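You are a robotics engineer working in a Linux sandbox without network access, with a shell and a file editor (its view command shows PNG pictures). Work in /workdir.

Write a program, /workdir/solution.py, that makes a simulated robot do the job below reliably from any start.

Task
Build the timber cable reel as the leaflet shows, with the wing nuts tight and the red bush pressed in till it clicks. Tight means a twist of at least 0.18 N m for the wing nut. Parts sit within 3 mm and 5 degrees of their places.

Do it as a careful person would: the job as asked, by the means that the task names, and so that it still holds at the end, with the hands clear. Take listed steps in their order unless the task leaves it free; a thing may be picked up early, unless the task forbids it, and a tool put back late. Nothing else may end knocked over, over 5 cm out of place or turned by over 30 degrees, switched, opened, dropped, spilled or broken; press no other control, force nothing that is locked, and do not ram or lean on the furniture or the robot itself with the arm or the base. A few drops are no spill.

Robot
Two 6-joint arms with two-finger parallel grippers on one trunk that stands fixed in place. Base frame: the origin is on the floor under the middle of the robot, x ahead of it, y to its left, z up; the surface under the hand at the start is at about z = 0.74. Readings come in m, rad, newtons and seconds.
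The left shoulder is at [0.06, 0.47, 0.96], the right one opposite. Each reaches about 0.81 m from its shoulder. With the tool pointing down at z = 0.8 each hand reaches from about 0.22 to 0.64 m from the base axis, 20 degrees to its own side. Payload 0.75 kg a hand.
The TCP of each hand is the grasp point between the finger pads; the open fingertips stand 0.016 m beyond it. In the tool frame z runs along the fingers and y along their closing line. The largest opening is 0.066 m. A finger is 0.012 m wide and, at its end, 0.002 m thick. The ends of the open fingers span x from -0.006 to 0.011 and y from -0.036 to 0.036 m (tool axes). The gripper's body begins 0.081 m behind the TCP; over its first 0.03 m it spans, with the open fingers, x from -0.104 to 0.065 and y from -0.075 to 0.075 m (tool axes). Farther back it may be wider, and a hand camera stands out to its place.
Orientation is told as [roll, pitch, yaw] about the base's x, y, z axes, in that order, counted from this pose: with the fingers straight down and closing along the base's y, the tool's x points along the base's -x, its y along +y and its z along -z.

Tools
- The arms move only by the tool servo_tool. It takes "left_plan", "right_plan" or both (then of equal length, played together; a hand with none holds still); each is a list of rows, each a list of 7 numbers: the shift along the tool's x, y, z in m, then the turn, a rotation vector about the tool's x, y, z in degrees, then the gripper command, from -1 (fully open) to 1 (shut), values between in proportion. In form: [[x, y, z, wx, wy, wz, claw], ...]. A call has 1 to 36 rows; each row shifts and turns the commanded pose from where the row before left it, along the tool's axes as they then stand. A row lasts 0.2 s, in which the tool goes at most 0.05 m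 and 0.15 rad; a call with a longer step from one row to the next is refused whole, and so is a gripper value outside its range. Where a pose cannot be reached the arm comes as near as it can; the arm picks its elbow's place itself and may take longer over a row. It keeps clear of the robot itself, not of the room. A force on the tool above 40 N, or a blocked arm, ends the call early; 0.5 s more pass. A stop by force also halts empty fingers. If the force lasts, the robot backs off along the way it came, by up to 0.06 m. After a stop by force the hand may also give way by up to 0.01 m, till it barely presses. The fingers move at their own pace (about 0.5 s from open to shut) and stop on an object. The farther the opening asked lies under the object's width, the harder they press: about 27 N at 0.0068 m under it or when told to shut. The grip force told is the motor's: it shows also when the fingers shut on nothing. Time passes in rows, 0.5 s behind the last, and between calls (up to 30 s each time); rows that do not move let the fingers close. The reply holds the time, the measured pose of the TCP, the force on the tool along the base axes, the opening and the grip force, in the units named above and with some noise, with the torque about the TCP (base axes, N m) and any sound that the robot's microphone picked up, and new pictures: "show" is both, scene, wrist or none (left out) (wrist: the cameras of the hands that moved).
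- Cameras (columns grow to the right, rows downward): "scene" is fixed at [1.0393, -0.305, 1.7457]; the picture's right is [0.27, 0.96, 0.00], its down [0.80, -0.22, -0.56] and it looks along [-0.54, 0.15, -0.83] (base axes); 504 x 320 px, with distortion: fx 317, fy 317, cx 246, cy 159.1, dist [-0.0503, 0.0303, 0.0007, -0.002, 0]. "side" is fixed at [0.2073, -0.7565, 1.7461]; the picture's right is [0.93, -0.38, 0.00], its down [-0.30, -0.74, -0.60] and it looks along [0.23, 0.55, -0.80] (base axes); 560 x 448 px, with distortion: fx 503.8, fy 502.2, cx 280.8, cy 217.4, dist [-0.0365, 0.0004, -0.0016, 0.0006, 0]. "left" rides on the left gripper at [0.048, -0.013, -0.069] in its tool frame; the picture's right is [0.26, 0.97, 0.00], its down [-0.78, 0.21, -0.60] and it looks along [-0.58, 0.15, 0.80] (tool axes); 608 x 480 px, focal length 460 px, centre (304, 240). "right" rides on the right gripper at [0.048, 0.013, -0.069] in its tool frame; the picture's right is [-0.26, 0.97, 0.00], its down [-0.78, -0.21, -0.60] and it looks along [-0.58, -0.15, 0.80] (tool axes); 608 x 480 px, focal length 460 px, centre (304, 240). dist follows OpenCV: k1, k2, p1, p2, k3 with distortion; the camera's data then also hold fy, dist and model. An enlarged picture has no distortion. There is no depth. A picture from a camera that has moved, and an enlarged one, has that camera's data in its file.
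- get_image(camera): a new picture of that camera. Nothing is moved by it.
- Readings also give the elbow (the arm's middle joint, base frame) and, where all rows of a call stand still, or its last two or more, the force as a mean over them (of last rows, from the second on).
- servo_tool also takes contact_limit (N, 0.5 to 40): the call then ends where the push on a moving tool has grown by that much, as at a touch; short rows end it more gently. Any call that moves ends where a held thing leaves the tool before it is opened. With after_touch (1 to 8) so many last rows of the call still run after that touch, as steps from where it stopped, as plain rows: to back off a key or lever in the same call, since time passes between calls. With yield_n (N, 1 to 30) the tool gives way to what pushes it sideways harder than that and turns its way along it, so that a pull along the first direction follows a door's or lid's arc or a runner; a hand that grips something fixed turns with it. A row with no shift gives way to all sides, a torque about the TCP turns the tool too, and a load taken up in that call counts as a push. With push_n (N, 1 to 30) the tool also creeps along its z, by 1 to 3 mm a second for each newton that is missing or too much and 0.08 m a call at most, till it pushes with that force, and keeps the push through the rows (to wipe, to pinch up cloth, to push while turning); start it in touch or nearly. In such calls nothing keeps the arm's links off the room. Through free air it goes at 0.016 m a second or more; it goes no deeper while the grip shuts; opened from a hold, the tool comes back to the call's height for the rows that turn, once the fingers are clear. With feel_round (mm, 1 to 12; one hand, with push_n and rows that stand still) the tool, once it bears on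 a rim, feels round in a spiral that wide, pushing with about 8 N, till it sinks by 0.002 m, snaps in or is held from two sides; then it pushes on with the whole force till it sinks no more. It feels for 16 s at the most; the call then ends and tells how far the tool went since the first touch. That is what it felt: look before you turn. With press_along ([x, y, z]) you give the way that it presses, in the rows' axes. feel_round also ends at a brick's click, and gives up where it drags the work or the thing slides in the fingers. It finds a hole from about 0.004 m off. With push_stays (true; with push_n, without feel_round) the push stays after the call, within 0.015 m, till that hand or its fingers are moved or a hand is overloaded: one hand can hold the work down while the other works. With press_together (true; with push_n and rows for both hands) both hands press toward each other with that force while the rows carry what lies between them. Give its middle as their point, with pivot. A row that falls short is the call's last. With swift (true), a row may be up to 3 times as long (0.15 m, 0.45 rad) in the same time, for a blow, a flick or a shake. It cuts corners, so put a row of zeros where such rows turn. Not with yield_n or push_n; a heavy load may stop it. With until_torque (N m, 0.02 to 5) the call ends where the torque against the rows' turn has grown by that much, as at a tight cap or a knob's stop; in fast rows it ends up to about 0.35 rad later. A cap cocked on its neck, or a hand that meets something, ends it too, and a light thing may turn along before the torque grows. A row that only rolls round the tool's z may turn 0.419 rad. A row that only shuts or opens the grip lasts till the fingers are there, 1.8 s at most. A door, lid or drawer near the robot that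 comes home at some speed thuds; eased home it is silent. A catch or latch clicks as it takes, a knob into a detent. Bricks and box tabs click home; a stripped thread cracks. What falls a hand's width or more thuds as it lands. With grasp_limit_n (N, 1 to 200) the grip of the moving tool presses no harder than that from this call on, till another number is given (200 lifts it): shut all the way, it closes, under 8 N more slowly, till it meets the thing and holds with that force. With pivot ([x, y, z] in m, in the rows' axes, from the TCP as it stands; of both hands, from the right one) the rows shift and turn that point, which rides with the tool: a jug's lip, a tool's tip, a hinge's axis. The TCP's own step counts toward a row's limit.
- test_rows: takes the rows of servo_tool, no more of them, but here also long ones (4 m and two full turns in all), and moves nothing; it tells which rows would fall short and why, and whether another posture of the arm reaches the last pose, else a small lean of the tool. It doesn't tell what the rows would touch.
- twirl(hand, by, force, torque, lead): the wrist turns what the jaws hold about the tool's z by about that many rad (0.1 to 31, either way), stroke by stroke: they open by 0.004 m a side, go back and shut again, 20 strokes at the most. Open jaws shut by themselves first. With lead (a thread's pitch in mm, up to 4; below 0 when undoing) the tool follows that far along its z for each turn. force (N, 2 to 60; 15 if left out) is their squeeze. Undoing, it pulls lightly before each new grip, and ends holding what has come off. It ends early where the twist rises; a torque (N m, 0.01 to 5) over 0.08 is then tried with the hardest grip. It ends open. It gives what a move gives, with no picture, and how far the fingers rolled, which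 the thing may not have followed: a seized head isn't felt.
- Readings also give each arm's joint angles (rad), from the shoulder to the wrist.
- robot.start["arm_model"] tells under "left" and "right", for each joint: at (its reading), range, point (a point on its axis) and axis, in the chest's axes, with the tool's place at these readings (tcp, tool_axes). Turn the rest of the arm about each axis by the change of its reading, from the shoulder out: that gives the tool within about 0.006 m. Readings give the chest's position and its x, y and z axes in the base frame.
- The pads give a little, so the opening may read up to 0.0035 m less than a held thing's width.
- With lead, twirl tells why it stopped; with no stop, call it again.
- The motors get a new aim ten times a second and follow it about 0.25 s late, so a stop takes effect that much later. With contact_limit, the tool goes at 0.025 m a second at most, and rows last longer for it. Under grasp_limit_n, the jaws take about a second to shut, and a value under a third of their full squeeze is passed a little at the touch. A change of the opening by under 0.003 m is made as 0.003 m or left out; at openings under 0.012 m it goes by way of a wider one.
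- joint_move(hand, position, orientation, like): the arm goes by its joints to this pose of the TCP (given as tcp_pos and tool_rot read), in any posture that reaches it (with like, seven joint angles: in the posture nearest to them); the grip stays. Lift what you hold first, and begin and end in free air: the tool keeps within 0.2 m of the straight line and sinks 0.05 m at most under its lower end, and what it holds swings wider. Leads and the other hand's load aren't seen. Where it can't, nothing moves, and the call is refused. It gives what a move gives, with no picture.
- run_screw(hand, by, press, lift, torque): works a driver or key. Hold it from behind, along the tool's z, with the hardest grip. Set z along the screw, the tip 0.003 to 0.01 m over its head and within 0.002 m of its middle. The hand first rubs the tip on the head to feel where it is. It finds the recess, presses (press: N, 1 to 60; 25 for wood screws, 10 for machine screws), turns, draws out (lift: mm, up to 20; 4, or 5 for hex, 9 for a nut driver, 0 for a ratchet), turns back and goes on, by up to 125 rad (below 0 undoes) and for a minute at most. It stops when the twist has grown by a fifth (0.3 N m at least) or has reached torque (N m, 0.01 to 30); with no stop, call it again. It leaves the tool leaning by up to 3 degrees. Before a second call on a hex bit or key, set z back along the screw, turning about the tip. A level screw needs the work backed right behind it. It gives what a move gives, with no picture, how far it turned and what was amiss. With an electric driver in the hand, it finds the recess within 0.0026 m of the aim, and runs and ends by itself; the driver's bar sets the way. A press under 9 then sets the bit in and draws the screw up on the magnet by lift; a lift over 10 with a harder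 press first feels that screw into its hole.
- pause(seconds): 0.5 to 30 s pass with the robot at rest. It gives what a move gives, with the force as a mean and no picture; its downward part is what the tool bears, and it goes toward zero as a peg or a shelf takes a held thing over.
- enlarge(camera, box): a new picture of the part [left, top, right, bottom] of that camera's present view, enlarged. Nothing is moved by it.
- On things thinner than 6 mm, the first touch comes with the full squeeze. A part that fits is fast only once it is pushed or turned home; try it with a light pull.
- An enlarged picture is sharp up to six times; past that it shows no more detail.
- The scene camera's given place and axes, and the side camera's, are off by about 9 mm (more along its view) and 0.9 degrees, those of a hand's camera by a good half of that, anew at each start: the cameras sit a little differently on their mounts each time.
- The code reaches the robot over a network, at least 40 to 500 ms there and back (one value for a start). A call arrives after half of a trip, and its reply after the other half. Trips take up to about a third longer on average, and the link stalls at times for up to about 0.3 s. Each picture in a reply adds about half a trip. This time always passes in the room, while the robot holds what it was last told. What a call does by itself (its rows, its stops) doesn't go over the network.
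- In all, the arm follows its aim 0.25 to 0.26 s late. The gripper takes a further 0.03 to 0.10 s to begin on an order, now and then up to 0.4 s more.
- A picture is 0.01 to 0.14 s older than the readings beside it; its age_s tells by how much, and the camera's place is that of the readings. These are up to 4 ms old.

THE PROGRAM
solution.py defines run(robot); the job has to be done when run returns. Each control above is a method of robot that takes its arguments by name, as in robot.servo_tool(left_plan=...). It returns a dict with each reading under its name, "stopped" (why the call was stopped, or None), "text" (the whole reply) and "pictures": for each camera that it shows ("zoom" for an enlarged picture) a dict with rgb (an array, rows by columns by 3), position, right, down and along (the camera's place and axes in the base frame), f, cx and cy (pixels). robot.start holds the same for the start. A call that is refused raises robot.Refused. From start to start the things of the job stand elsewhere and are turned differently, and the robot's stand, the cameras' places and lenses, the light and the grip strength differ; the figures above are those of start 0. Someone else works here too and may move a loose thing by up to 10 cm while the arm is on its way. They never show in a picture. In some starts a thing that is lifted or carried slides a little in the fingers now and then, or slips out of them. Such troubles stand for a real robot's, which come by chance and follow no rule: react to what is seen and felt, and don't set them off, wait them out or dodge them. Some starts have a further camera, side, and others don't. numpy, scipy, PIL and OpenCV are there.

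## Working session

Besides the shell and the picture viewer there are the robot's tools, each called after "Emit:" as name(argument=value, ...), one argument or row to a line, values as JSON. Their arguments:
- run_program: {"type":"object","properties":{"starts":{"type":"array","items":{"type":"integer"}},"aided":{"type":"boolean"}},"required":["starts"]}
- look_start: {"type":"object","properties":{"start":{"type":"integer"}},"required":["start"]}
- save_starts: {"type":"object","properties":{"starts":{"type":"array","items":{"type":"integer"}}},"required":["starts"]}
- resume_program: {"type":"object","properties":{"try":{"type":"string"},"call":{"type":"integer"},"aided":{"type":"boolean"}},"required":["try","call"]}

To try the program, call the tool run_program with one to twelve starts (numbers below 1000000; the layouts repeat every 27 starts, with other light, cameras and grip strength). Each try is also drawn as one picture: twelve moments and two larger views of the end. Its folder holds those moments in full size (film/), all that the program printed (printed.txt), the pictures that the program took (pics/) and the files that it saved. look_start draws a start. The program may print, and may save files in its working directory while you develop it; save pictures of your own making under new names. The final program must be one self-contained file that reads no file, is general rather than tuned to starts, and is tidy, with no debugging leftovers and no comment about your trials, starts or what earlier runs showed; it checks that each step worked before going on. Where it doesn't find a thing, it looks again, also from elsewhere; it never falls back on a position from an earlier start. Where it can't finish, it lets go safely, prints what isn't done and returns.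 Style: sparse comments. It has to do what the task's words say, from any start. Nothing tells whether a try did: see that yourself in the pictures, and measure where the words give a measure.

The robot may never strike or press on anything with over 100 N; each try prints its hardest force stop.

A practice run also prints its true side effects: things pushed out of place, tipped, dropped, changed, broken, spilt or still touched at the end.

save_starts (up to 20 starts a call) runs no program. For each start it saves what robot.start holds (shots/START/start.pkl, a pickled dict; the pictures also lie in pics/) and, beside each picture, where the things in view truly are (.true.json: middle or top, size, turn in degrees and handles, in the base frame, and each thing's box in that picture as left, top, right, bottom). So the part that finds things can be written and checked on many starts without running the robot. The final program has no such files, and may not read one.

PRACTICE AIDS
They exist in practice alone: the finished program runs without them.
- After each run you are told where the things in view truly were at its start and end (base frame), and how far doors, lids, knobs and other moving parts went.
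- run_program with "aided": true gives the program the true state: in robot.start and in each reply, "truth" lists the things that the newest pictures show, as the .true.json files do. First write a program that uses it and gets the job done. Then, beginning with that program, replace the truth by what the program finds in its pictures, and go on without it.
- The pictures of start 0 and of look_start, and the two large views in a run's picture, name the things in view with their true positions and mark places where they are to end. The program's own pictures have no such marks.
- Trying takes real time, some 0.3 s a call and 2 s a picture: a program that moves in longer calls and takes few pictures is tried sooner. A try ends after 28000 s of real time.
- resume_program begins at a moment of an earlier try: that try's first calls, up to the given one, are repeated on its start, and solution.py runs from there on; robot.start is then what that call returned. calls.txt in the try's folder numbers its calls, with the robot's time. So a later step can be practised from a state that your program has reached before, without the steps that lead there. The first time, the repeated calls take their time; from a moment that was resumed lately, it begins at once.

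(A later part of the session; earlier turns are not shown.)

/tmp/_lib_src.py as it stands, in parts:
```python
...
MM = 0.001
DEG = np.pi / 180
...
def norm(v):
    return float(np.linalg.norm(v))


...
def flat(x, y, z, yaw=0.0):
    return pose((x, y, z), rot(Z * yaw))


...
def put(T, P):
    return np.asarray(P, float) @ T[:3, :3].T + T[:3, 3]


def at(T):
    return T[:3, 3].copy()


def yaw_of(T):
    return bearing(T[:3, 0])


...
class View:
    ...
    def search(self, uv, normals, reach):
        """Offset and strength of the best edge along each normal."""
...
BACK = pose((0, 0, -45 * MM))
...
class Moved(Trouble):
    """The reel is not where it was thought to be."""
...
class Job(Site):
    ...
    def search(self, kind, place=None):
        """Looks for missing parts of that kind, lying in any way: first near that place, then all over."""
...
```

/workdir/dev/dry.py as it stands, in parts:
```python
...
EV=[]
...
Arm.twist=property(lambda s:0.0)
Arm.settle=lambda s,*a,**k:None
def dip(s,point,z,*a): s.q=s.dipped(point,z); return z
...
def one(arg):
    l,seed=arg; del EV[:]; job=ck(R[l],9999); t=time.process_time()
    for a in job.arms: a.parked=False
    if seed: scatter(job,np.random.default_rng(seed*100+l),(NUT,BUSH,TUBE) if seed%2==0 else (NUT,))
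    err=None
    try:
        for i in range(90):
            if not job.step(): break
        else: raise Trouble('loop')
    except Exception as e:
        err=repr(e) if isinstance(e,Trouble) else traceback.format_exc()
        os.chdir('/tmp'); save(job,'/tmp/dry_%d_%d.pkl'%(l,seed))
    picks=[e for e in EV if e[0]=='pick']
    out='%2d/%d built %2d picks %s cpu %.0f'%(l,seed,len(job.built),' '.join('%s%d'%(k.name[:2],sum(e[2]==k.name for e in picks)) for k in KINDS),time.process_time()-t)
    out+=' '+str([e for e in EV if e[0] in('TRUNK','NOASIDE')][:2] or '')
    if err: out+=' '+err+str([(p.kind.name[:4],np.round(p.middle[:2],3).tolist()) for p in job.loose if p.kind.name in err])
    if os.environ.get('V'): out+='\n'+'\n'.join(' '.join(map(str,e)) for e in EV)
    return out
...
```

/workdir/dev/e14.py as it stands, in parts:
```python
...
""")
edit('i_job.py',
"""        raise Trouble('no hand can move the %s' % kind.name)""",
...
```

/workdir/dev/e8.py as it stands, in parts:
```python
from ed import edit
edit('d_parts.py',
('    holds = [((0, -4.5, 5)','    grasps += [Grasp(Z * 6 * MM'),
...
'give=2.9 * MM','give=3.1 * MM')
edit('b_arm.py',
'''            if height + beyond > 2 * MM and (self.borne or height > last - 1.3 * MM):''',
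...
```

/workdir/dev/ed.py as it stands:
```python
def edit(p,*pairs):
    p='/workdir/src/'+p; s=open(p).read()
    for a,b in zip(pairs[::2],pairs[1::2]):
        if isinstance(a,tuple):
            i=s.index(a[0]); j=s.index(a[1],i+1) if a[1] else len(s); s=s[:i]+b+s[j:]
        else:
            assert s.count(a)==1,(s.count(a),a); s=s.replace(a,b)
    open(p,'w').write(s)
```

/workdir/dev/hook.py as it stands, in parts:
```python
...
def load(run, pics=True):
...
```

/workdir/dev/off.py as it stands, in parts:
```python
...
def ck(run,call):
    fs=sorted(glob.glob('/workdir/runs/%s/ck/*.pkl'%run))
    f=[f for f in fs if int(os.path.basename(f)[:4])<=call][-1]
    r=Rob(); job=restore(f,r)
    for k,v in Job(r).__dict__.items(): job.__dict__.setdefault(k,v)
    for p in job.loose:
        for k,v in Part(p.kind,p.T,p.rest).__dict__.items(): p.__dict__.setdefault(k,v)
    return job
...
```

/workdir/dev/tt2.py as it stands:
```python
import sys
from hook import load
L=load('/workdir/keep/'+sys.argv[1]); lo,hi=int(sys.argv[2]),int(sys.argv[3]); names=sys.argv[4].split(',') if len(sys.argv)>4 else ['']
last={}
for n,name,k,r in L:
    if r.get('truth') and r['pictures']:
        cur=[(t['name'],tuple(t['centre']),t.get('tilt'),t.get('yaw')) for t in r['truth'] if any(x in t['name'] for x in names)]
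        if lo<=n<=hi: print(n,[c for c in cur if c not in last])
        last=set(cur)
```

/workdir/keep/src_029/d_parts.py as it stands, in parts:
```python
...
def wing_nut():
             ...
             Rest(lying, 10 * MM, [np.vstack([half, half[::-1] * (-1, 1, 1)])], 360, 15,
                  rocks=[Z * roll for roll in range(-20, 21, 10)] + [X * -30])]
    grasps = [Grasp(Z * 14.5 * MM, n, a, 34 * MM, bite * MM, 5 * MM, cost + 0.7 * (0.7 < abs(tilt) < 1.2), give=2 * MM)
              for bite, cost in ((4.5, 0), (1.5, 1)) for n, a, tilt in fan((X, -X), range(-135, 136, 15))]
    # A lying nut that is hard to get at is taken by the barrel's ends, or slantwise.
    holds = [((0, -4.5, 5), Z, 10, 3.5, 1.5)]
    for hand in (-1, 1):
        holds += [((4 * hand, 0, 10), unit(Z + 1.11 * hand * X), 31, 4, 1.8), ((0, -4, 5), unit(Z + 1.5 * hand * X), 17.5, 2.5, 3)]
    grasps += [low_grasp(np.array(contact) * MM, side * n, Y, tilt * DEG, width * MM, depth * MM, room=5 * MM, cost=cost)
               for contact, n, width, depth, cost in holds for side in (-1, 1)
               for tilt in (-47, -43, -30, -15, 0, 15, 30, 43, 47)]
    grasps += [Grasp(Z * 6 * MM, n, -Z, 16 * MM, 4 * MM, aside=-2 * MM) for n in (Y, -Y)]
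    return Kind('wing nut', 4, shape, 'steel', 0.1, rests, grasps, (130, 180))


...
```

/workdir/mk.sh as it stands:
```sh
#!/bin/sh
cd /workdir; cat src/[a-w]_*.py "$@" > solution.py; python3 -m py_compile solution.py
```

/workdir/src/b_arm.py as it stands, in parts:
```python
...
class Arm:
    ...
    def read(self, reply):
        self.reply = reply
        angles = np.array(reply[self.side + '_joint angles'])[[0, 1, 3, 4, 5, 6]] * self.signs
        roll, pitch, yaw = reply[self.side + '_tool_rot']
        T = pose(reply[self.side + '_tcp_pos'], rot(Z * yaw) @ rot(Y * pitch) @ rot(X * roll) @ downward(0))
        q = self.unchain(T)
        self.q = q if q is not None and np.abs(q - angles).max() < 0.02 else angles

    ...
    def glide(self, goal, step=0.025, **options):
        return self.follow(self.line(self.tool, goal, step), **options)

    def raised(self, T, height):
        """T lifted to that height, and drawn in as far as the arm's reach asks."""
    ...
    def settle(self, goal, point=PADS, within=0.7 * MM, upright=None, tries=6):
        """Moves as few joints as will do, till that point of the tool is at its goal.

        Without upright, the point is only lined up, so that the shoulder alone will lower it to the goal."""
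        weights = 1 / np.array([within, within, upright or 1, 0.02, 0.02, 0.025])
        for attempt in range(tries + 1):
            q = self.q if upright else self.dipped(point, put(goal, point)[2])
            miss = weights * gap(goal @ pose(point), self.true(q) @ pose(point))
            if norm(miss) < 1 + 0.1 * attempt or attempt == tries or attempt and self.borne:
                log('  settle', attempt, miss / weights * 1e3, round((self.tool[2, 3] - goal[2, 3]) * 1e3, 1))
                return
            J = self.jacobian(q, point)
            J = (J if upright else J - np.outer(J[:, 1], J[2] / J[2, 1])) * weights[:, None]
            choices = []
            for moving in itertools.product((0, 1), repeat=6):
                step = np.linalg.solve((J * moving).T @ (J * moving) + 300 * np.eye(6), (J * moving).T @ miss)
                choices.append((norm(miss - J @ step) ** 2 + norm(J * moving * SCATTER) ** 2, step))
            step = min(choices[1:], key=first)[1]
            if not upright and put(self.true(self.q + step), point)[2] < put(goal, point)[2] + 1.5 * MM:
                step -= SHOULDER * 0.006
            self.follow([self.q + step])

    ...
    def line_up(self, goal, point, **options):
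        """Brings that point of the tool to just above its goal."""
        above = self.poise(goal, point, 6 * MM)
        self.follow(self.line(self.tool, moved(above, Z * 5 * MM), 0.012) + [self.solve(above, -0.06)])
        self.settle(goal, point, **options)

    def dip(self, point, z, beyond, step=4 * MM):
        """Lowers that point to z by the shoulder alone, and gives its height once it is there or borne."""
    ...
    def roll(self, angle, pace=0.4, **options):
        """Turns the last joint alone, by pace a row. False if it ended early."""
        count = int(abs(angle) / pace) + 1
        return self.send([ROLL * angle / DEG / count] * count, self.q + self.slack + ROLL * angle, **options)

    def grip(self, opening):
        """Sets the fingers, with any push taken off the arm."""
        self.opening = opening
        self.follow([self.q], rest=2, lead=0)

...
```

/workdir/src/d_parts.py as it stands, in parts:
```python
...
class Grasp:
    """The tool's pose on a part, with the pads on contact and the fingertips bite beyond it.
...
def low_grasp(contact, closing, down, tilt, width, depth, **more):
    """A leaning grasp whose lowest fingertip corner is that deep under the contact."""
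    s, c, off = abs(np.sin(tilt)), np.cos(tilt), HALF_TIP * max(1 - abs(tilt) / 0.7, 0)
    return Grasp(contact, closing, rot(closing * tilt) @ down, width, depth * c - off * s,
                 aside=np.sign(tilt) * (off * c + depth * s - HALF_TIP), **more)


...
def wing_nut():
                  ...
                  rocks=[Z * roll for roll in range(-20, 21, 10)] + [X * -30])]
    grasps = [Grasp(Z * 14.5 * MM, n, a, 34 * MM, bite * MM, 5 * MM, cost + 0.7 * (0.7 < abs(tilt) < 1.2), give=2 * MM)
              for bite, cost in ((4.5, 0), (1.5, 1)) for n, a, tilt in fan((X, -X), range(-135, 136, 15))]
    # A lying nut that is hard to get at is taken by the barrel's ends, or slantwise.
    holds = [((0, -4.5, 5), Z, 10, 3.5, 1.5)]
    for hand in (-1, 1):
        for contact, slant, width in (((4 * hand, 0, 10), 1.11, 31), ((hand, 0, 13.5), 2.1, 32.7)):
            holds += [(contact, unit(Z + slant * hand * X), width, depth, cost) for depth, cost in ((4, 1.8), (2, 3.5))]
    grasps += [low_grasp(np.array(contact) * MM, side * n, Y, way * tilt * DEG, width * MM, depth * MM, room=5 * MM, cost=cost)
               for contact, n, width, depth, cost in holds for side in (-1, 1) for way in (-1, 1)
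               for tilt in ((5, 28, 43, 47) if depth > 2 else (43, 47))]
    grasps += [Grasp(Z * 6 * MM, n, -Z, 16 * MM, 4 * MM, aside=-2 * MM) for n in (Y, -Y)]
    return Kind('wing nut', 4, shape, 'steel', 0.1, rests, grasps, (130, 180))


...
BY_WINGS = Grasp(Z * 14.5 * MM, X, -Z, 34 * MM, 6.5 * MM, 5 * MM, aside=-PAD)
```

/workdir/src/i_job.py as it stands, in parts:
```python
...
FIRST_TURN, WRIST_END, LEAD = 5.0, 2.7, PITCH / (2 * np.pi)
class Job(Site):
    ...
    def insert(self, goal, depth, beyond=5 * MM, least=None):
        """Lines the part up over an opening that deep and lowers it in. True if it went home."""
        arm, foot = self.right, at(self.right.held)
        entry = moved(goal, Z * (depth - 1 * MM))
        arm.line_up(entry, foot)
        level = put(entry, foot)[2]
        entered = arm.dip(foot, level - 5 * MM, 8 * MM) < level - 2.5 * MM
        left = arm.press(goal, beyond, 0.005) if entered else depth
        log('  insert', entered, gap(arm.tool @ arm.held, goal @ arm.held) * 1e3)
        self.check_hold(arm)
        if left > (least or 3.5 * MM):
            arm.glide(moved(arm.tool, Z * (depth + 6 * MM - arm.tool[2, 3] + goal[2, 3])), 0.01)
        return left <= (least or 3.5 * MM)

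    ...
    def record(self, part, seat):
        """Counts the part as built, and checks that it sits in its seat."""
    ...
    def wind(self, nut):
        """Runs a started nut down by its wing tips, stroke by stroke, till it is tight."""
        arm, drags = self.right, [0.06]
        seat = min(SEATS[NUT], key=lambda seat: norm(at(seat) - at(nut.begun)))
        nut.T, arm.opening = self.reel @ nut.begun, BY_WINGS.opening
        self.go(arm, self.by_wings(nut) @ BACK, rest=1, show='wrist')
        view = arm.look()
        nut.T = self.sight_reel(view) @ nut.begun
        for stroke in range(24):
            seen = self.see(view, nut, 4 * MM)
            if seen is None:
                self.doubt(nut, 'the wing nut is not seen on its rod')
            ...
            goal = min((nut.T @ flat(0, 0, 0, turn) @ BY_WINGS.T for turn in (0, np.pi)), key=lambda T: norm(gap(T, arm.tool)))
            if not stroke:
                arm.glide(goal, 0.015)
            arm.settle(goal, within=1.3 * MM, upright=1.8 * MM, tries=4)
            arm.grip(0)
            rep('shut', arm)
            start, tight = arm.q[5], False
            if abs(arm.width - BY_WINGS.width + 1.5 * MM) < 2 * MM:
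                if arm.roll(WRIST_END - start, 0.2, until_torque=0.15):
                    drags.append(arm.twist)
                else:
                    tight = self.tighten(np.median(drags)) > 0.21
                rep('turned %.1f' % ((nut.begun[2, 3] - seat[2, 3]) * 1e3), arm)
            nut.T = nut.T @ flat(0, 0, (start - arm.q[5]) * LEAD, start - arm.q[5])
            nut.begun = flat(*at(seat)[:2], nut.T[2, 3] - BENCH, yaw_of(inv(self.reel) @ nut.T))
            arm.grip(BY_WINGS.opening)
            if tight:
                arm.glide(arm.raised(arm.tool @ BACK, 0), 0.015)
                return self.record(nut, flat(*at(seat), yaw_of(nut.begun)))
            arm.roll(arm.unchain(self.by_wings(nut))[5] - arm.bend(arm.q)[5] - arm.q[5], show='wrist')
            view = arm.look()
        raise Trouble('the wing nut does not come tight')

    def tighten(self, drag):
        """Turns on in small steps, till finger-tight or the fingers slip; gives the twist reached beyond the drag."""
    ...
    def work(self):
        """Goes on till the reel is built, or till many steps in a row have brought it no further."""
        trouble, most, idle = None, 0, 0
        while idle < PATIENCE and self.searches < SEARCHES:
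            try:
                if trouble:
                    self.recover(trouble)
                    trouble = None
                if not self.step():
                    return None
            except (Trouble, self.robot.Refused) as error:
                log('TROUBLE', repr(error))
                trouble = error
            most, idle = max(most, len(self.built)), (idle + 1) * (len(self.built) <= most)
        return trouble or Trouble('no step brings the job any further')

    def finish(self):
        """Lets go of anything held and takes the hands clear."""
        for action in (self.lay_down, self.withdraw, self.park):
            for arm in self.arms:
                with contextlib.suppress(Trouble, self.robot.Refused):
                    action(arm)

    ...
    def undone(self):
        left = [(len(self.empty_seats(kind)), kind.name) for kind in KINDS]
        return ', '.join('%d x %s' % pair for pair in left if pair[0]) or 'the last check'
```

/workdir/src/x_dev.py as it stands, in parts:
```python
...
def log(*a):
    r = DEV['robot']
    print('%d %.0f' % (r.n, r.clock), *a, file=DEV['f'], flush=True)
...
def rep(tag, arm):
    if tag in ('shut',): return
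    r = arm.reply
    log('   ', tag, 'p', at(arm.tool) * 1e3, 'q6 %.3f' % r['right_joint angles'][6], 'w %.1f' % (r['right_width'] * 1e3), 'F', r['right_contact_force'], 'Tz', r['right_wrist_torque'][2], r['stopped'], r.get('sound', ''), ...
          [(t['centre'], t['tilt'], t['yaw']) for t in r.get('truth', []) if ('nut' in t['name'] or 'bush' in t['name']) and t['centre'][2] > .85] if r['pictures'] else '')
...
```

```bash
cd /workdir/dev; cat > e9.py <<'EOF'
from ed import edit
edit('d_parts.py',
('    grasps += [low_grasp(np.array(contact) * MM','    grasps += [Grasp(Z * 6 * MM'),
'''    grasps += [low_grasp(np.array(contact) * MM, side * n, Y, tilt * DEG, width * MM, depth * MM, room=5 * MM, cost=cost)
               for contact, n, width, depth, cost in holds for side in (-1, 1)
               for tilt in (-47, -43, -30, -15, 0, 15, 30, 43, 47) if depth > 2 or abs(tilt) > 40]
''')
EOF
python3 e9.py; cat maps.py | head -20; grep -n "turned\|tighten\|TROUBLE\|started\|pulled" ../keep/029_start105/dbg.txt | cut -c1-210 | head -70
```

```text
from off import *
R={}
for f in sorted(glob.glob('/workdir/runs/02[4-6]*/ck/*_survey.pkl')):
    run=f.split('/')[3]; R[int(run.split('start')[1])%27]=run
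if __name__=='__main__':
    ims=[]
    for l in [int(a) for a in sys.argv[1:]]:
        job=ck(R[l],9999); im=draw(job,scale=1)[70:,40:-20].copy(); cv2.putText(im,'%d %s'%(l,R[l]),(5,20),0,.6,(255,255,255),1); ims.append(im)
    while len(ims)%2: ims.append(ims[0]*0)
    cv2.imwrite('/workdir/v/a.png',np.vstack([np.hstack(ims[i:i+2]) for i in range(0,len(ims),2)]))
    print(R)
85:84 241 TROUBLE Lost('the stave was lost from sight')
151:156 388 TROUBLE Lost('the stave was lost from sight')
408:403 891 TROUBLE Trouble('the fingers missed the washer')
517:517 1117     started p [ 392.3 -266.5  879.1] q6 2.449 w 14.8 F [1.0, -1.3, 11.3] Tz 0.02 None  sl [ 6.3 -1.2 -5.8  4.4 -4.3  3.5] 
518:518 1118     pulled p [ 392.  -266.4  879. ] q6 2.452 w 14.8 F [10.4, 5.9, -10.9] Tz 0.0 None  sl [  1.6 -45.2 -10.    1.9   1.9   2.5] 
523:529 1144     turned 5.7 p [ 391.1 -264.8  885.6] q6 2.697 w 32.5 F [-0.9, -1.1, 0.2] Tz -0.01 None  sl [  0.5 -14.9  -8.8  -1.8  -2.5   2.2] 
526:534 1154     turned 4.7 p [ 390.5 -264.3  885.2] q6 2.691 w 32.5 F [3.0, 2.2, -0.2] Tz 0.06 None  sl [  0.3 -16.   -7.1   0.2  -0.8   6.5] 
529:538 1163     turned 4.1 p [ 389.9 -264.2  885.1] q6 2.693 w 32.5 F [4.1, 3.7, 0.1] Tz -0.04 None  sl [ -1.7 -15.   -7.4   0.4  -0.1   2.4] 
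532:542 1172     turned 3.5 p [ 389.4 -264.9  885. ] q6 2.690 w 32.5 F [-0.1, -0.4, 0.3] Tz 0.11 None  sl [ -0.6 -15.1  -8.4  -0.6  -0.8   9.2] 
535:546 1183     turned 2.8 p [ 388.8 -264.8  885. ] q6 2.698 w 32.5 F [3.5, 1.8, 0.3] Tz -0.01 None  sl [ -1.4 -15.6  -6.5   0.3  -1.1  -1. ] 
538:551 1194     turned 2.2 p [ 388.  -265.   883.5] q6 2.688 w 32.5 F [1.9, 1.6, -0.5] Tz 0.06 None  sl [ -1.2 -15.2  -8.   -3.3   4.4   9.9] 
541:557 1205     turned 1.6 p [ 386.8 -266.1  882.7] q6 2.686 w 32.5 F [6.2, 6.0, 1.5] Tz 0.07 None  sl [  0.4 -13.8 -10.   -3.8   5.1   9.7] 
544:562 1215     turned 1.0 p [ 385.9 -267.3  881.6] q6 2.684 w 32.5 F [5.1, 2.4, 0.4] Tz 0.08 None  sl [ -1.5 -14.5  -9.   -0.6   0.1  11.2] 
547:567 1225     turned 0.3 p [ 386.1 -267.7  883.7] q6 2.679 w 32.5 F [2.4, 1.6, -1.0] Tz 0.16 None  sl [  1.7 -12.   -7.7  -4.9   3.7  20.7] 
550:575 1236   tighten 0.06 [-16. -14.] 0.0
551:575 1236     turned -0.3 p [ 389.  -270.3  881.1] q6 0.707 w 19.0 F [2.0, 0.3, 0.2] Tz -0.08 None  sl [  0.4 -14.   -8.4   0.9   4.1   4.1] 
553:577 1240 TROUBLE Trouble('the wing nut is not seen on its rod')
556:580 1244 TROUBLE Moved('the reel was lost from sight')
562:582 1254 TROUBLE Trouble('the wing nut is not seen on its rod')
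566:583 1255 TROUBLE Lost('the wing nut was lost from sight')
574:600 1294   tighten 0.06 [ 7. 13. 19. 26. 25. 23. 24. 13. 15.  6.] 0.24666666666666667
575:600 1294     turned 0.0 p [ 409.1 -288.   881.9] q6 -1.068 w 31.6 F [0.3, 0.1, 1.4] Tz 0.12 None  sl [ -2.  -13.3  -9.1   2.7   1.3  45.5] 
605:632 1362     started p [ 417.2 -213.1  879. ] q6 2.583 w 14.8 F [-0.7, -2.0, 10.9] Tz 0.06 None  sl [  5.9  -1.9  -5.2   3.2 -10.3  10.5] 
606:633 1363     pulled p [ 416.5 -213.1  879.2] q6 2.587 w 14.8 F [13.0, 9.6, -9.7] Tz 0.05 None  sl [  1.9 -44.2 -12.6   0.3   4.1   2.1] 
611:641 1385     turned 5.7 p [ 416.4 -211.1  887.1] q6 2.693 w 32.5 F [-0.1, -0.4, -3.3] Tz 0.01 None  sl [ -0.9 -18.6  -7.9   1.8  -0.5   8.3] 
614:645 1394     turned 4.7 p [ 416.2 -211.3  887. ] q6 2.690 w 32.5 F [3.4, 3.2, 0.4] Tz -0.03 None  sl [  0.2 -17.7  -8.3  -3.    1.9  16.2] 
617:650 1404     turned 4.1 p [ 415.8 -213.1  884.8] q6 2.684 w 32.5 F [2.9, 1.3, 0.3] Tz 0.02 None  sl [  2.1 -17.2  -9.   -2.3   1.9  17.1] 
620:655 1414     turned 3.5 p [ 415.5 -214.8  885. ] q6 2.686 w 32.5 F [2.8, 2.5, -0.6] Tz 0.04 None  sl [  1.  -17.3  -8.7  -0.1   1.9  19.2] 
623:660 1424     turned 2.9 p [ 414.3 -216.7  884.1] q6 2.683 w 32.5 F [2.9, 2.2, 0.5] Tz 0.06 None  sl [  1.9 -17.2  -8.6  -1.   -1.   15.7] 
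626:665 1434     turned 2.2 p [ 414.4 -216.9  884. ] q6 2.690 w 32.5 F [6.2, 3.9, 1.0] Tz 0.03 None  sl [  0.6 -17.   -8.   -1.4   2.2   9.9] 
629:670 1444     turned 1.6 p [ 413.5 -219.2  883.6] q6 2.684 w 32.5 F [4.4, 2.7, 0.7] Tz -0.01 None  sl [  2.8 -16.  -10.9  -0.8   4.7  14.2] 
632:677 1456     turned 1.0 p [ 412.7 -220.5  882.6] q6 2.693 w 32.5 F [-3.0, -1.6, -1.2] Tz 0.04 None  sl [  1.3 -16.6  -8.2  -1.6   1.    5.8] 
635:684 1469     turned 0.4 p [ 412.4 -220.2  880.6] q6 2.669 w 32.5 F [0.4, -0.7, -0.8] Tz 0.26 None  sl [  1.1 -18.1  -6.5  -0.5  -0.5  28.9] 
638:695 1482   tighten 0.035 [11.5 18.5 20.5 28.5 31.5 35.5] 0.3183333333333333
639:695 1482     turned -0.3 p [ 412.6 -220.4  881.2] q6 -0.197 w 32.5 F [2.7, 1.2, 1.0] Tz 0.39 None  sl [ -0.8 -17.3  -6.7   2.   -1.2  69.4] 
674:730 1557     started p [ 333.1 -210.7  879.8] q6 2.513 w 14.8 F [-2.6, -2.8, 5.7] Tz 0.04 None  sl [ 3.7 -1.2  0.   2.1 -9.7  0.7] 
675:731 1558     pulled p [ 331.3 -211.8  879.5] q6 2.517 w 14.8 F [9.0, 8.4, -13.1] Tz 0.01 None  sl [  1.5 -43.2  -7.5   0.8  -2.   -1.1] 
680:741 1584     turned 5.7 p [ 330.8 -211.1  885.2] q6 2.690 w 32.5 F [0.8, 0.7, 1.2] Tz 0.07 None  sl [ -0.8 -15.8  -8.2  -0.2   2.    7.6] 
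683:747 1596     turned 4.8 p [ 329.1 -211.9  884.9] q6 2.681 w 32.5 F [-2.3, -2.1, 0.0] Tz 0.04 None  sl [ -2.5 -16.6  -6.1  -2.6  -4.8  13.6] 
686:753 1607     turned 4.1 p [ 327.8 -213.3  885. ] q6 2.683 w 32.5 F [0.0, 1.2, -0.4] Tz 0.09 None  sl [ -1.8 -15.7  -5.5  -3.1   0.1  15.2] 
689:758 1619     turned 3.5 p [ 326.6 -214.1  883.8] q6 2.684 w 32.5 F [-2.9, -2.9, -1.8] Tz 0.05 None  sl [ -1.1 -15.4  -5.8  -4.7  -0.2  14. ] 
692:763 1629     turned 2.9 p [ 326.6 -215.3  883.7] q6 2.688 w 32.5 F [-1.0, -0.1, -0.2] Tz 0.1 None  sl [  1.7 -14.2  -8.   -0.9  -1.8  10.4] 
695:767 1638     turned 2.3 p [ 325.7 -215.4  883.7] q6 2.695 w 32.5 F [4.2, 4.0, -0.2] Tz 0.0 None  sl [ -1.3 -15.3  -6.   -3.2  -2.7   9.7] 
698:772 1650     turned 1.6 p [ 324.1 -217.   883.1] q6 2.691 w 32.5 F [0.5, 1.6, -0.3] Tz 0.01 None  sl [  0.1 -12.8  -9.2  -3.9   4.4   9.7] 
701:780 1662     turned 1.0 p [ 322.5 -217.8  882.7] q6 2.691 w 32.5 F [0.0, -1.8, -0.6] Tz 0.0 None  sl [ -2.2 -12.7  -7.9  -2.5   5.    8.7] 
704:786 1673     turned 0.4 p [ 322.3 -218.9  882. ] q6 2.686 w 32.5 F [3.8, 2.5, 0.7] Tz 0.06 None  sl [ -2.6 -13.8  -7.2   2.7  -0.8  11. ] 
707:796 1686   tighten 0.055 [ 5.5 19.5 24.5 33.5 26.5] 0.2816666666666667
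708:796 1686     turned -0.2 p [ 322.3 -218.6  882.2] q6 0.490 w 32.5 F [0.0, -1.5, 1.7] Tz 0.32 None  sl [ -3.3 -13.9  -6.6   6.9  -0.   64.1] 
752:837 1784     started p [ 315.3 -299.6  878. ] q6 2.498 w 14.0 F [-0.1, -1.7, 14.2] Tz 0.02 None  sl [ 8.9  2.   0.1 -4.9  1.8 15.8] 
753:838 1784     pulled p [ 313.9 -300.1  878.1] q6 2.501 w 14.0 F [9.8, 7.0, -14.5] Tz -0.01 None  sl [  0.9 -41.6  -6.3  -2.3   4.3  -2.9] 
758:846 1809     turned 5.7 p [ 313.9 -299.2  886.5] q6 2.686 w 32.5 F [-2.1, -0.2, -1.1] Tz 0.02 None  sl [  2.4 -12.4 -10.4  -4.    4.6  18.3] 
761:851 1819     turned 4.7 p [ 313.7 -299.9  885.8] q6 2.693 w 32.5 F [2.4, 1.1, 0.5] Tz 0.01 None  sl [  0.2 -11.5  -9.   -0.   -1.2   9.9] 
764:855 1830     turned 4.0 p [ 313.1 -299.9  885.2] q6 2.684 w 32.5 F [3.8, 2.8, -0.1] Tz 0.08 None  sl [  0.5 -10.7  -8.2  -2.2   2.3  22.2] 
767:860 1841     turned 3.4 p [ 312.1 -301.   884.7] q6 2.684 w 32.5 F [4.2, 4.0, -0.1] Tz 0.1 None  sl [  0.2 -11.2  -8.   -2.4   1.3  19.1] 
770:864 1851     turned 2.8 p [ 311.6 -302.   883.9] q6 2.691 w 32.5 F [3.9, 3.1, -0.4] Tz 0.06 None  sl [  3.3 -11.1  -8.9  -2.1   2.1  16. ] 
773:868 1860     turned 2.2 p [ 311.2 -302.2  883.4] q6 2.691 w 32.5 F [3.3, 2.2, 0.0] Tz 0.05 None  sl [  0.7 -11.7  -6.   -2.9  -0.7  13.2] 
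776:873 1871     turned 1.5 p [ 310.  -302.9  882.8] q6 2.684 w 32.5 F [4.0, 3.9, -0.2] Tz 0.04 None  sl [  0.3 -10.1  -9.1  -0.4   3.1  17.4] 
779:877 1881     turned 0.9 p [ 309.6 -303.5  882.2] q6 2.695 w 32.5 F [5.1, 3.3, -0.1] Tz 0.01 None  sl [  1.  -11.5  -7.4   0.3   1.2   6.6] 
782:881 1892     turned 0.3 p [ 308.8 -304.3  881.5] q6 2.688 w 32.5 F [3.6, 3.3, -0.3] Tz 0.04 None  sl [ -2.4 -10.9  -7.6   0.6   1.5  10.8] 
785:892 1906   tighten 0.045 [-10.5  23.5  25.5  22.5  29.5  19.5   6.5] 0.25833333333333336
786:892 1906     turned -0.3 p [ 308.  -304.6  881.6] q6 0.970 w 31.9 F [0.7, 1.4, 0.7] Tz 0.11 None  sl [ -2.6 -10.   -7.    1.6   0.8  47.6] 
```

```bash
cd /workdir/dev; cat > e10.py <<'EOF'
from ed import edit
edit('i_job.py',
'        arm, drags = self.right, [0.06]\n','        arm, drags, twist = self.right, [0.06], 0.0\n',
('                if arm.roll(WRIST_END - start, 0.2','                rep('),
'''                if twist < 0.07 and arm.roll(WRIST_END - start, 0.2, until_torque=0.15):
                    twist = arm.twist - np.median(drags)
                    drags.append(arm.twist)
                else:
                    twist = self.tighten(np.median(drags))
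                    tight = twist > 0.21
''',
'''            arm.grip(BY_WINGS.opening)
            if tight:
                arm.glide(arm.raised(arm.tool @ BACK, 0), 0.015)
                return self.record(nut, flat(*at(seat), yaw_of(nut.begun)))
''','''            slipped = arm.width < BY_WINGS.width - 6 * MM
            arm.grip(BY_WINGS.opening)
            if tight:
                arm.glide(arm.raised(arm.tool @ BACK, 0), 0.015)
                return self.record(nut, flat(*at(seat), yaw_of(nut.begun)))
            if slipped:
                raise Moved()
''')
EOF
python3 e10.py; cat hook.py; cat > kn2.py <<'EOF'
import sys,glob,numpy as np
from hook import load
np.set_printoptions(precision=1,suppress=True,linewidth=200)
rows=[]
for d in sorted(glob.glob('/workdir/keep/02[89]_start*')):
    try: L=load(d)
    except Exception as e: continue
    ins=[int(l.split()[0]) for l in open(d+'/dbg.txt') if '  insert' in l]
    last=None;F=[]
    for n,name,k,r in L:
        if 'right_contact_force' in r: F.append((n,np.array(r['right_contact_force']),r.get('stopped')))
        if r.get('truth') and r['pictures']:
            t=[t for t in r['truth'] if 'tube' in t['name']]; f=[t for t in r['truth'] if 'lower' in t['name']]; u=[t for t in r['truth'] if 'upper' in t['name']]
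            if t and f:
                t,f=t[0],f[0]; seated=abs(t['centre'][2]-.804)<.002 and t['tilt']<4
                rel=(np.array(t['centre'])-f['centre'])[:2]*1e3
                if last and last[1] and any(last[0]<i<=n for i in ins) and n-last[0]<25:
                    fz=max(F,key=lambda x:x[1][2]); fl=max(np.hypot(*x[1][:2]) for x in F)
                    rows.append((d[-12:],last[0],n,seated,np.linalg.norm(rel-last[2]),np.linalg.norm((np.array(f['centre'])-last[3])[:2])*1e3,fz[1][2],fl,t['tilt']))
                last=(n,seated,rel,np.array(f['centre'])); F=[]
a=np.array([r[4:] for r in rows],float); print(len(rows))
for i,nm in enumerate(['rel','flange','fz','flat','tilt']): print(nm,np.percentile(a[:,i],[10,25,50,75,90,95,99]))
for r in rows:
    if r[4]>1.2 or r[8]>1: print(r[:4],np.array(r[4:]))
EOF
python3 kn2.py
```

```text
import pickle, time
class Logged:
    """Wraps the robot and logs every call."""
    def __init__(s, robot, n0=0):
        s._r=robot; s.start=robot.start; s.Refused=robot.Refused; s.n=n0; s._f=open('log.pkl','wb'); s.t0=time.time(); s.npic=0
        s._dump('start',{},robot.start)
    def _dump(s,name,k,r):
        s.last=r; s.clock=r.get('clock',getattr(s,'clock',0))
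        q={a:b for a,b in r.items() if a!='pictures'}
        q['pictures']={c:{a:b for a,b in p.items() if a!='rgb'} for c,p in r.get('pictures',{}).items()}
        for c in q['pictures']: q['pictures'][c]['sum']=int(r['pictures'][c]['rgb'][::7,::7].sum()); s.npic+=1
        pickle.dump((s.n,name,k,q),s._f); s._f.flush()
    def __getattr__(s,name):
        f=getattr(s._r,name)
        def g(**k):
            r=f(**k); s.n+=1; s._dump(name,k,r); return r
        return g
def load(run, pics=True):
    import glob, cv2, os, json, numpy as np
    d=run if '/' in run else '/workdir/runs/'+run
    L=[]
    with open(d+'/log.pkl','rb') as f:
        while True:
            try: L.append(pickle.load(f))
            except EOFError: break
    files={}
    for j in sorted(glob.glob(d+'/pics/*.json'),key=lambda x:int(os.path.basename(x).split('_')[0])):
        if j.endswith('true.json'): continue
        files.setdefault(os.path.basename(j).split('_')[1][:-5],[]).append((j[:-5]+'.png',json.load(open(j))))
    for n,name,k,r in L:
        for c,p in r['pictures'].items():
            fl=files.get(c,[])
            for i,(fn,js) in enumerate(fl):
                if np.allclose(js['position'],p['position'],atol=1e-6) and abs(js['cx']-p['cx'])<.06 and abs(js.get('age_s',0)-p.get('age_s',0))<1e-6:
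                    p['file']=fn; del fl[:i+1]; break
    return L
def pic(p):
    import cv2
    q=dict(p); q['rgb']=cv2.imread(p['file'])[...,::-1].copy(); return q
251
rel [ 0.   0.   0.   1.   1.   1.4 20.3]
flange [0.  0.  0.  1.  1.4 2.2 2.9]
fz [ 9.7 11.6 13.7 15.7 18.7 20.9 31.1]
flat [ 3.3  4.8  7.5 10.3 13.5 15.3 17.6]
tilt [ 0.  0.  0.  0.  0.  0. 22.]
('/028_start82', 249, 258, False) [20.   1.  13.4  8.5 22. ]
('/028_start90', 147, 157, True) [ 1.4  2.8 13.8 14.7  0. ]
('/028_start91', 398, 407, True) [ 1.4  1.  15.2 10.7  0. ]
('/028_start93', 356, 367, False) [20.5  2.  20.3 13.6 22. ]
('/028_start95', 405, 417, True) [ 1.4  0.  14.7  6.7  1. ]
('/028_start95', 572, 579, True) [ 1.4  1.4 13.5  2.1  0. ]
('029_start102', 122, 129, True) [ 1.4  1.4 18.3 12.6  0. ]
('029_start103', 88, 94, True) [ 1.4  0.  19.5  3.8  0. ]
('029_start103', 147, 159, False) [49.4  4.1 16.9 15.3 90. ]
('029_start103', 229, 238, True) [ 1.4  1.  18.   4.8  0. ]
('029_start103', 250, 262, False) [21.9  3.  24.8 15.6 24. ]
('029_start104', 428, 435, True) [ 1.4  1.  12.1  2.   0. ]
('029_start105', 389, 396, True) [ 1.4  2.  13.8  3.7  0. ]
('029_start106', 541, 548, True) [ 1.4  2.  11.6  5.4  0. ]
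('029_start107', 107, 116, True) [ 1.4  1.  19.2  8.6  0. ]
('029_start107', 199, 209, True) [ 1.4  1.4  7.9 12.3  0. ]
('029_start107', 261, 269, True) [ 1.4  0.  14.4 11.3  0. ]
('029_start107', 421, 428, True) [ 1.4  1.  14.2 11.5  0. ]
('029_start108', 244, 251, True) [ 1.4  0.  12.4  8.2  0. ]
('029_start108', 333, 341, True) [ 1.4  1.4 21.   3.6  0. ]
('029_start108', 355, 366, True) [ 1.4  1.4 19.1  8.6  0. ]
('029_start108', 867, 873, True) [ 1.4  1.4 12.9  7.4  0. ]
('029_start109', 105, 112, False) [11.4  2.8 18.5  3.1 11. ]
```

```bash
cd /workdir/dev; cat tr.py; python3 tt2.py 029_start109 100 125 tube; python3 tr.py 029_start109 104 114; python3 tr.py 028_start82 248 259
```

```text
import sys,numpy as np
from hook import load
np.set_printoptions(precision=3,suppress=True,linewidth=200)
L=load('/workdir/keep/'+sys.argv[1]); lo,hi=int(sys.argv[2]),int(sys.argv[3])
for n,name,k,r in L:
    if lo<=n<=hi:
        for side in('right','left'):
            if side+'_plan' in k:
                P=np.array(k[side+'_plan'])
                print(n,side[0],len(P),'sum',(P[:,:3].sum(0)*1e3).round(1),P[:,3:6].sum(0).round(1),'c%.2f'%P[-1,6],'p',(np.array(r[side+'_tcp_pos'])*1e3).round(1),'rot',np.array(r[side+'_tool_rot']).round(2),'F',np.array(r[side+'_contact_force']).round(0),'w%.1f'%(r[side+'_width']*1e3),'t%.1f'%r['clock'],r['stopped'] or '',r['text'].partition('heard:')[2].partition('\n')[0])
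105 []
112 [('spindle tube', (0.366, -0.123, 0.805), 11, -79.0)]
114 []
120 []
104 r 4 sum [-15.4  11.4 -46.1] [-2.1 -1.2  0.2] c1.00 p [229.7  -4.4 872.9] rot [ 0.1  -0.24  0.23] F [ 1.  0. -6.] w15.1 t294.9  
105 r 19 sum [ -77.7 -235.8   11.4] [  0.3  -2.8 -12.5] c1.00 p [ 402.7 -196.6  876.5] rot [ 0.07 -0.33  0.44] F [ 0. -1.  2.] w15.1 t299.5  
106 r 3 sum [ 5.7 13.4 11.9] [-0.5 -0.3  0.1] c1.00 p [ 397.2 -185.2  864.9] rot [ 0.07 -0.34  0.44] F [2. 1. 3.] w15.1 t301.1  
107 r 1 sum [ 2.1 -0.1 -0. ] [ 0.   0.6 -0.2] c1.00 p [ 395.7 -185.6  863.9] rot [ 0.07 -0.34  0.44] F [-0.  0.  3.] w15.1 t302.0  
108 r 1 sum [ 6.3 -1.5  9.9] [ 0.4  1.5 -0. ] c1.00 p [ 392.8 -186.3  854.5] rot [ 0.07 -0.32  0.44] F [2. 2. 5.] w15.1 t302.9  
109 r 3 sum [ 3.4 -3.   7.8] [ 0.1 -0.2  0.5] c1.00 p [ 393.8 -186.3  851.5] rot [ 0.07 -0.33  0.44] F [-1. -1. 18.] w15.1 t304.2  
110 r 3 sum [ -7.7   4.2 -11.1] [-0.7 -1.7 -0.4] c0.27 p [ 392.3 -188.3  845.3] rot [ 0.07 -0.32  0.44] F [ 3.  1. -4.] w24.4 t305.5  
111 r 5 sum [ -7.    5.8 -50.8] [-0.6 -0.8 -0.4] c0.27 p [ 381.2 -193.2  892.8] rot [ 0.08 -0.32  0.45] F [-1. -0. -6.] w24.4 t307.4  
112 r 3 sum [ 0. -0.  0.] [-0.  0.  0.] c-1.00 p [ 380.8 -191.7  894.5] rot [ 0.08 -0.33  0.45] F [ 1.  1. -5.] w65.5 t308.9  
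113 r 19 sum [ 258.2 -396.5 -189.8] [12.3 14.6 24.3] c-1.00 p [ 217.6 -621.2 1033.2] rot [-0.02 -0.1   0.01] F [ 2. -2. -3.] w65.5 t314.9  
114 l 28 sum [-610.9  449.5  107.1] [-20.    2.8 179.7] c-0.10 p [514.5  53.5 886.3] rot [-0.    0.26  3.14] F [-13.  14.  -2.] w36.1 t321.2  
248 r 4 sum [  5.3   0.8 -30.8] [ 0.  -0.1 -0.5] c1.00 p [234.   -0.8 861.5] rot [0.03 0.18 1.57] F [ 0.  1. -6.] w15.2 t565.2  
249 r 21 sum [ 89.  -70.9  27.7] [ 15.6   0.2 -71.2] c1.00 p [371.1 -36.8 867.2] rot [-0.09  0.22  2.82] F [-0.  1.  3.] w15.2 t570.3  
250 r 3 sum [ 1.3 15.8  8.3] [0.7 0.2 1.2] c1.00 p [369.9 -49.7 858.5] rot [-0.11  0.22  2.8 ] F [1. 1. 2.] w15.2 t572.1  
251 r 1 sum [-2.5  1.7  1.4] [-0.2 -0.6 -0.3] c1.00 p [368.3 -51.  855.4] rot [-0.1   0.21  2.8 ] F [1. 2. 3.] w15.2 t573.2  
252 r 1 sum [ 0.6  0.1 -0. ] [-0.   0.2 -0.6] c1.00 p [367.9 -51.6 854.4] rot [-0.1   0.22  2.81] F [0. 0. 1.] w15.2 t574.2  
253 r 1 sum [ 0.6  0.1 -0. ] [-0.   0.2  0.7] c1.00 p [368.4 -51.8 854.3] rot [-0.1   0.22  2.8 ] F [1. 1. 2.] w15.2 t575.2  
254 r 1 sum [-2.7  3.1  9.6] [-1.1 -0.3 -0.2] c1.00 p [368.1 -52.5 847.6] rot [-0.09  0.22  2.8 ] F [0. 0. 3.] w15.2 t576.2  
255 r 3 sum [-3.7  1.2  8.3] [-0.2  0.2 -0.3] c1.00 p [367.7 -52.4 844.2] rot [-0.1   0.22  2.81] F [ 2.  5. 13.] w15.2 t577.6  
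256 r 3 sum [  5.1  -4.4 -13.9] [1.8 0.5 0.3] c0.27 p [367.2 -52.9 843.9] rot [-0.1   0.22  2.81] F [ 4.  7. -0.] w24.2 t579.0  
257 r 4 sum [ -2.   -6.8 -53.6] [ 0.9 -0.1 -0.4] c0.27 p [355.4 -52.9 885. ] rot [-0.09  0.22  2.81] F [ 0.  0. -6.] w24.2 t580.6  
258 r 3 sum [0. 0. 0.] [0. 0. 0.] c-1.00 p [355.2 -52.3 886.6] rot [-0.09  0.22  2.82] F [ 0.  0. -6.] w65.9 t582.2  
259 r 26 sum [ 655.1  213.6 -122.7] [-11.9  -2.7 161.6] c-1.00 p [ 215.5 -619.5 1025.6] rot [ 0.02 -0.11  0.  ] F [ 4. -5.  3.] w65.9 t589.5  
```

```bash
cd /workdir/dev; cat > t.py <<'EOF'
import glob,re,numpy as np
np.set_printoptions(precision=1,suppress=True,linewidth=200)
R={}
for d in sorted(glob.glob('/workdir/keep/029_start*')):
    kind=None
    for l in open(d+'/dbg.txt'):
        m=re.search(r'pick \w+ ([a-z ]+) \[',l)
        if m: kind=m.group(1)
        m=re.search(r'  dip (\S+) (\S+)',l)
        if m: dip=(float(m.group(1)),float(m.group(2)))
        m=re.search(r'insert (\w+) \[(.*)\]',l)
        if m: R.setdefault(kind,[]).append([m.group(1)=='True']+list(map(float,m.group(2).split()))+list(dip))
for k,v in R.items():
    v=np.array(v); e=v[v[:,0]>0]; print(k,len(v),len(e))
    print(' lat',np.percentile(np.hypot(e[:,1],e[:,2]),[10,50,90,100]),'dz',np.percentile(e[:,3],[0,10,25,50,75,90,100]),'dip extra',np.percentile(e[:,7],[50,90]),'dip h',np.percentile(e[:,8],[0,10,50,90,100]))
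EOF
python3 t.py
```

```text
tube 12 12
 lat [0.3 1.1 1.7 1.8] dz [-0.8 -0.8 -0.7 -0.1  0.6  0.6  1.5] dip extra [0. 0.] dip h [-3.2 -2.5 -0.7  0.2  0.5]
stave 92 81
 lat [0.4 1.1 2.5 9. ] dz [-1.3 -0.5 -0.1  0.3  0.9  1.9  3.5] dip extra [0. 4.] dip h [-3.5 -2.   0.3  1.1  1.9]
upper flange 12 12
 lat [0.5 1.  1.8 2. ] dz [-1.5 -0.4  0.6  2.1  3.1  3.7  3.9] dip extra [0.  7.6] dip h [-8.3 -6.1 -0.9 -0.   0.2]
washer 41 40
 lat [0.2 0.6 1.2 1.9] dz [-1.8 -1.  -0.6 -0.1  0.5  1.1  2. ] dip extra [0. 4.] dip h [-3.7 -2.9 -0.1  1.1  1.5]
bush 8 8
 lat [0.4 0.6 0.7 0.8] dz [0.  0.1 0.3 0.8 1.2 1.5 1.6] dip extra [2. 4.] dip h [-1.1 -0.7  0.1  0.5  0.9]
```

```bash
cd /workdir/dev; cat > e11.py <<'EOF'
from ed import edit
edit('b_arm.py',
'''        """Moves as few joints as will do, till that point of the tool is at its goal.

''','''        """Moves as few joints as will do, till that point of the tool is at its goal; gives how far off it ends.

''',
'''        weights = 1 / np.array([within, within, upright or 1, 0.02, 0.02, 0.025])
''','''        weights, off = 1 / np.array([within, within, upright or 1, 0.02, 0.02, 0.025]), np.inf
''',
'''            if norm(miss) < 1 + 0.1 * attempt or attempt == tries or attempt and self.borne:
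''','''            off, before = norm((miss / weights)[:3]), off
            blocked = attempt and (self.borne or off > max(3 * MM, 0.75 * before))
            if norm(miss) < 1 + 0.1 * attempt or attempt == tries or blocked:
''',
'''* 1e3, 1))
                return
''','''* 1e3, 1))
                return off
''',
'''        self.settle(goal, point, **options)
''','''        return self.settle(goal, point, **options)
''')
edit('i_job.py',
'''        arm.line_up(entry, foot)
        level = put(entry, foot)[2]
        entered = arm.dip(foot, level - 5 * MM, 8 * MM) < level - 2.5 * MM
''','''        level = put(entry, foot)[2]
        entered = arm.line_up(entry, foot) < 4 * MM and arm.dip(foot, level - 5 * MM, 8 * MM) < level - 2.5 * MM
''')
EOF
python3 e11.py; sed -i 's/Arm.settle=lambda s,\*a,\*\*k:None/Arm.settle=lambda s,*a,**k:0/' dry.py; ls ../runs/029_start125/ck | head -3; ls ../runs/025_start44/ck; grep -c . ../keep/029_start125/dbg.txt; cat > t.py <<'EOF'
import glob,re,numpy as np
v=[]
for d in sorted(glob.glob('/workdir/keep/029_start*')):
    for l in open(d+'/dbg.txt'):
        m=re.search(r'settle (\d) \[(.*)\]',l)
        if m:
            x=list(map(float,m.group(2).split()))
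            if np.linalg.norm(x[:3])>2.5: print(d[-3:],l.strip())
EOF
python3 t.py
```

```text
0040_0.5145_-0.0967.pkl
0049_0.6208_0.3637.pkl
0062_0.5492_-0.1374.pkl
0034_survey.pkl
752
100 215 550   settle 4 [  1.1  -1.2   3.7  -7.8 -15.7  -2.7] -3.6
100 448 1060   settle 2 [ 0.9  0.8  3.2  7.1 -6.2  0.8] -3.2
102 67 204   settle 1 [-0.6 -0.6  3.   5.  -1.3  2.7] -3.0
103 44 182   settle 1 [ 0.9 -0.3  2.7  9.3 -4.2  3. ] -2.7
103 141 405   settle 2 [ 0.1  2.   2.9 18.8  0.5  2.4] -3.0
103 212 630   settle 0 [ 1.  -0.8  2.4 -0.3 -5.5 -1.1] -2.4
103 257 716   settle 6 [-0.5  4.4  0.  -2.6  3.7 24.4] 3.4
103 566 1418   settle 1 [ 0.3  0.1  3.   5.9 -7.8 -3.4] -3.1
103 614 1516   settle 2 [  1.5  -2.4   1.2  -9.7 -16.4   2.8] -1.3
103 1054 2427   settle 1 [ 1.4 -0.2  2.2 -0.7 -8.5  2.5] -2.3
104 395 864   settle 0 [-0.2 -0.4 -2.6 -2.1  2.7  0.4] 2.6
104 828 1783   settle 1 [ 0.7  1.2  2.3  5.3 -0.3  0.9] -2.3
105 49 171   settle 0 [ 2.6  0.1 -0.  -1.2 -1.   2.4] 2.4
105 64 202   settle 2 [ 0.7 -0.4  5.1  4.4 -8.6  4.9] -5.1
105 704 1507   settle 0 [ 0.9  0.1  2.8  2.1 -2.9 -1.7] -2.8
106 43 161   settle 2 [-1.6 -1.1 -3.2  3.5  1.1  4.7] 3.2
106 125 331   settle 0 [ 0.5 -0.1  3.1  2.2  1.7 -1.8] -3.1
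106 224 510   settle 0 [ 2.5  0.2 -0.  -0.5 -4.1  8. ] 5.1
106 299 652   settle 1 [-1.1  0.   2.6 -0.3 -1.7  3.1] -2.6
107 57 202   settle 0 [-0.5  0.9  2.5  4.8  1.8 -1.5] -2.5
107 195 493   settle 4 [ 0.9  1.4  2.2  6.8 -4.7 -0. ] -2.2
107 319 780   settle 2 [-1.2  1.6  2.7  4.2  6.1  0.7] -2.7
107 343 827   settle 2 [-3.8  0.9 -1.2  4.3  6.2  2.2] 1.2
107 403 930   settle 4 [-2.  -2.3 -3.7  6.9 -2.4 -2.4] 3.7
108 85 237   settle 4 [-0.8  0.2 -2.4  8.3  4.9  2.3] 2.3
108 189 418   settle 4 [-1.8  0.8 -1.6 -0.9 -0.2 -0.1] 1.6
108 201 446   settle 2 [-1.5 -1.8 -4.9 -8.6  5.7  1.5] 4.9
108 206 450   settle 4 [ -0.7  -1.7  -3.2 -17.2   6.7   1.2] 3.3
108 239 519   settle 2 [-1.1 -1.  -3.8 -4.   6.3 -2.8] 3.8
108 259 555   settle 4 [-1.  -1.2 -2.1 -3.4  5.5 -0.9] 2.2
108 300 640   settle 2 [ 0.6  2.   2.9  1.9 -1.5  6.2] -2.9
108 437 886   settle 1 [-0.3  0.1  3.4  5.4  1.3 -2. ] -3.4
108 685 1371   settle 0 [-0.9  2.5 -0.   8.3  3.7  1.3] 6.2
109 66 217   settle 1 [ 2.2 -1.9 -0.  -1.2 -4.6 -1.5] 3.7
125 140 353   settle 2 [ -1.3  -2.4  -1.5 -14.5   9.1  -0.5] 1.5
125 203 478   settle 1 [ 0.4  0.1  3.  -1.  -5.   3. ] -3.0
125 206 481   settle 2 [-0.3  0.2  2.6  4.2 -0.7  1. ] -2.6
125 527 1122   settle 1 [-0.3  1.1  2.6  4.  -0.4  1.5] -2.6
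125 658 1384   settle 0 [ 1.3  0.6  2.2  4.5 -3.8 -0. ] -2.2
125 792 1647   settle 4 [  2.7   0.5   0.8   6.3 -15.4   3.8] -0.9
```

```bash
cd /workdir/dev; cat > e12.py <<'EOF'
from ed import edit
edit('b_arm.py',
'''            off, before = norm((miss / weights)[:3]), off
            blocked = attempt and (self.borne or off > max(3 * MM, 0.75 * before))
''','''            off, before = (miss / weights)[:3], off
            blocked = attempt and (self.borne or norm(off) > max(3.5 * MM, 2.5 * norm(off - before)))
''','''                return off
''','''                return norm(off)
''')
EOF
python3 e12.py; sed -i "s#^if __name__=='__main__':\n    ims##" maps.py; python3 - <<'EOF'
s=open('/workdir/dev/dry.py').read()
s=s.replace("del EV[:]; job=ck(R[l],9999);","del EV[:]; job=ck(R[l],9999) if l!=17 else ck('029_start125',41);")
open('/workdir/dev/dry.py','w').write(s)
EOF
time python3 dry.py 0 17 25 0 1 2 3 | cut -c1-250; cd ..; ./mk.sh src/x_dev.py
```

```text
17/0 built 19 picks tu1 st16 up1 wa6 wi9 bu2 cpu 46 
25/0 built 19 picks tu2 st16 up1 wa8 wi8 bu2 cpu 32 
 0/0 built 19 picks tu1 st16 up1 wa8 wi8 bu2 cpu 35 
 1/0 built 19 picks tu1 st16 up1 wa7 wi9 bu1 cpu 54 
 2/0 built 19 picks tu1 st16 up1 wa6 wi8 bu1 cpu 39 
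 3/0 built 19 picks tu1 st16 up1 wa8 wi8 bu2 cpu 38 
real	2m33.341s
user	4m2.566s
sys	0m2.477s
```

```bash
cd /workdir/dev; cat > e13.py <<'EOF'
from ed import edit
edit('i_job.py',
'''            except (Trouble, self.robot.Refused) as error:
                log('TROUBLE', repr(error))
''','''            except Exception as error:
                log('TROUBLE', repr(error), '' if isinstance(error, Trouble) else 'BUG ' + __import__('traceback').format_exc())
''',
'contextlib.suppress(Trouble, self.robot.Refused)','contextlib.suppress(Exception)')
EOF
python3 e13.py; cat > ../src/z_run.py <<'EOF'


def run(robot):
    job = Job(robot)
    trouble = job.work()
    job.finish()
    print('Not done: %s (%s).' % (job.undone(), trouble) if trouble else 'The reel is built.')
EOF
cat > ../final.sh <<'EOF'
#!/bin/sh
cd /workdir; cat src/[a-w]_*.py src/z_run.py | grep -v -E '^\s*(if heard: )?(log|snap|rep)\(' > solution.py; python3 -m py_compile solution.py
grep -n -E '\b(log|snap|rep)\(' solution.py
EOF
chmod +x ../final.sh; cd ..; ./final.sh; wc solution.py; python3 -m pyflakes solution.py 2>&1 | head; ./mk.sh src/x_dev.py; rm -rf keep/src_030; cp -r src keep/src_030; df -h /workdir | tail -1
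```

```text
1182:    bright = np.log((view.rgb.min(2) if kind.colour == 'steel' else view.rgb.max(2)).astype(np.float32) + 12)
1372:        r, g, b = np.moveaxis(np.log(blur(colours, 1.0) + 4), 2, 0)
  2511  16412 126430 solution.py
python3.13: No module named pyflakes
/dev/vda        252G   17G   65G  21% /
```

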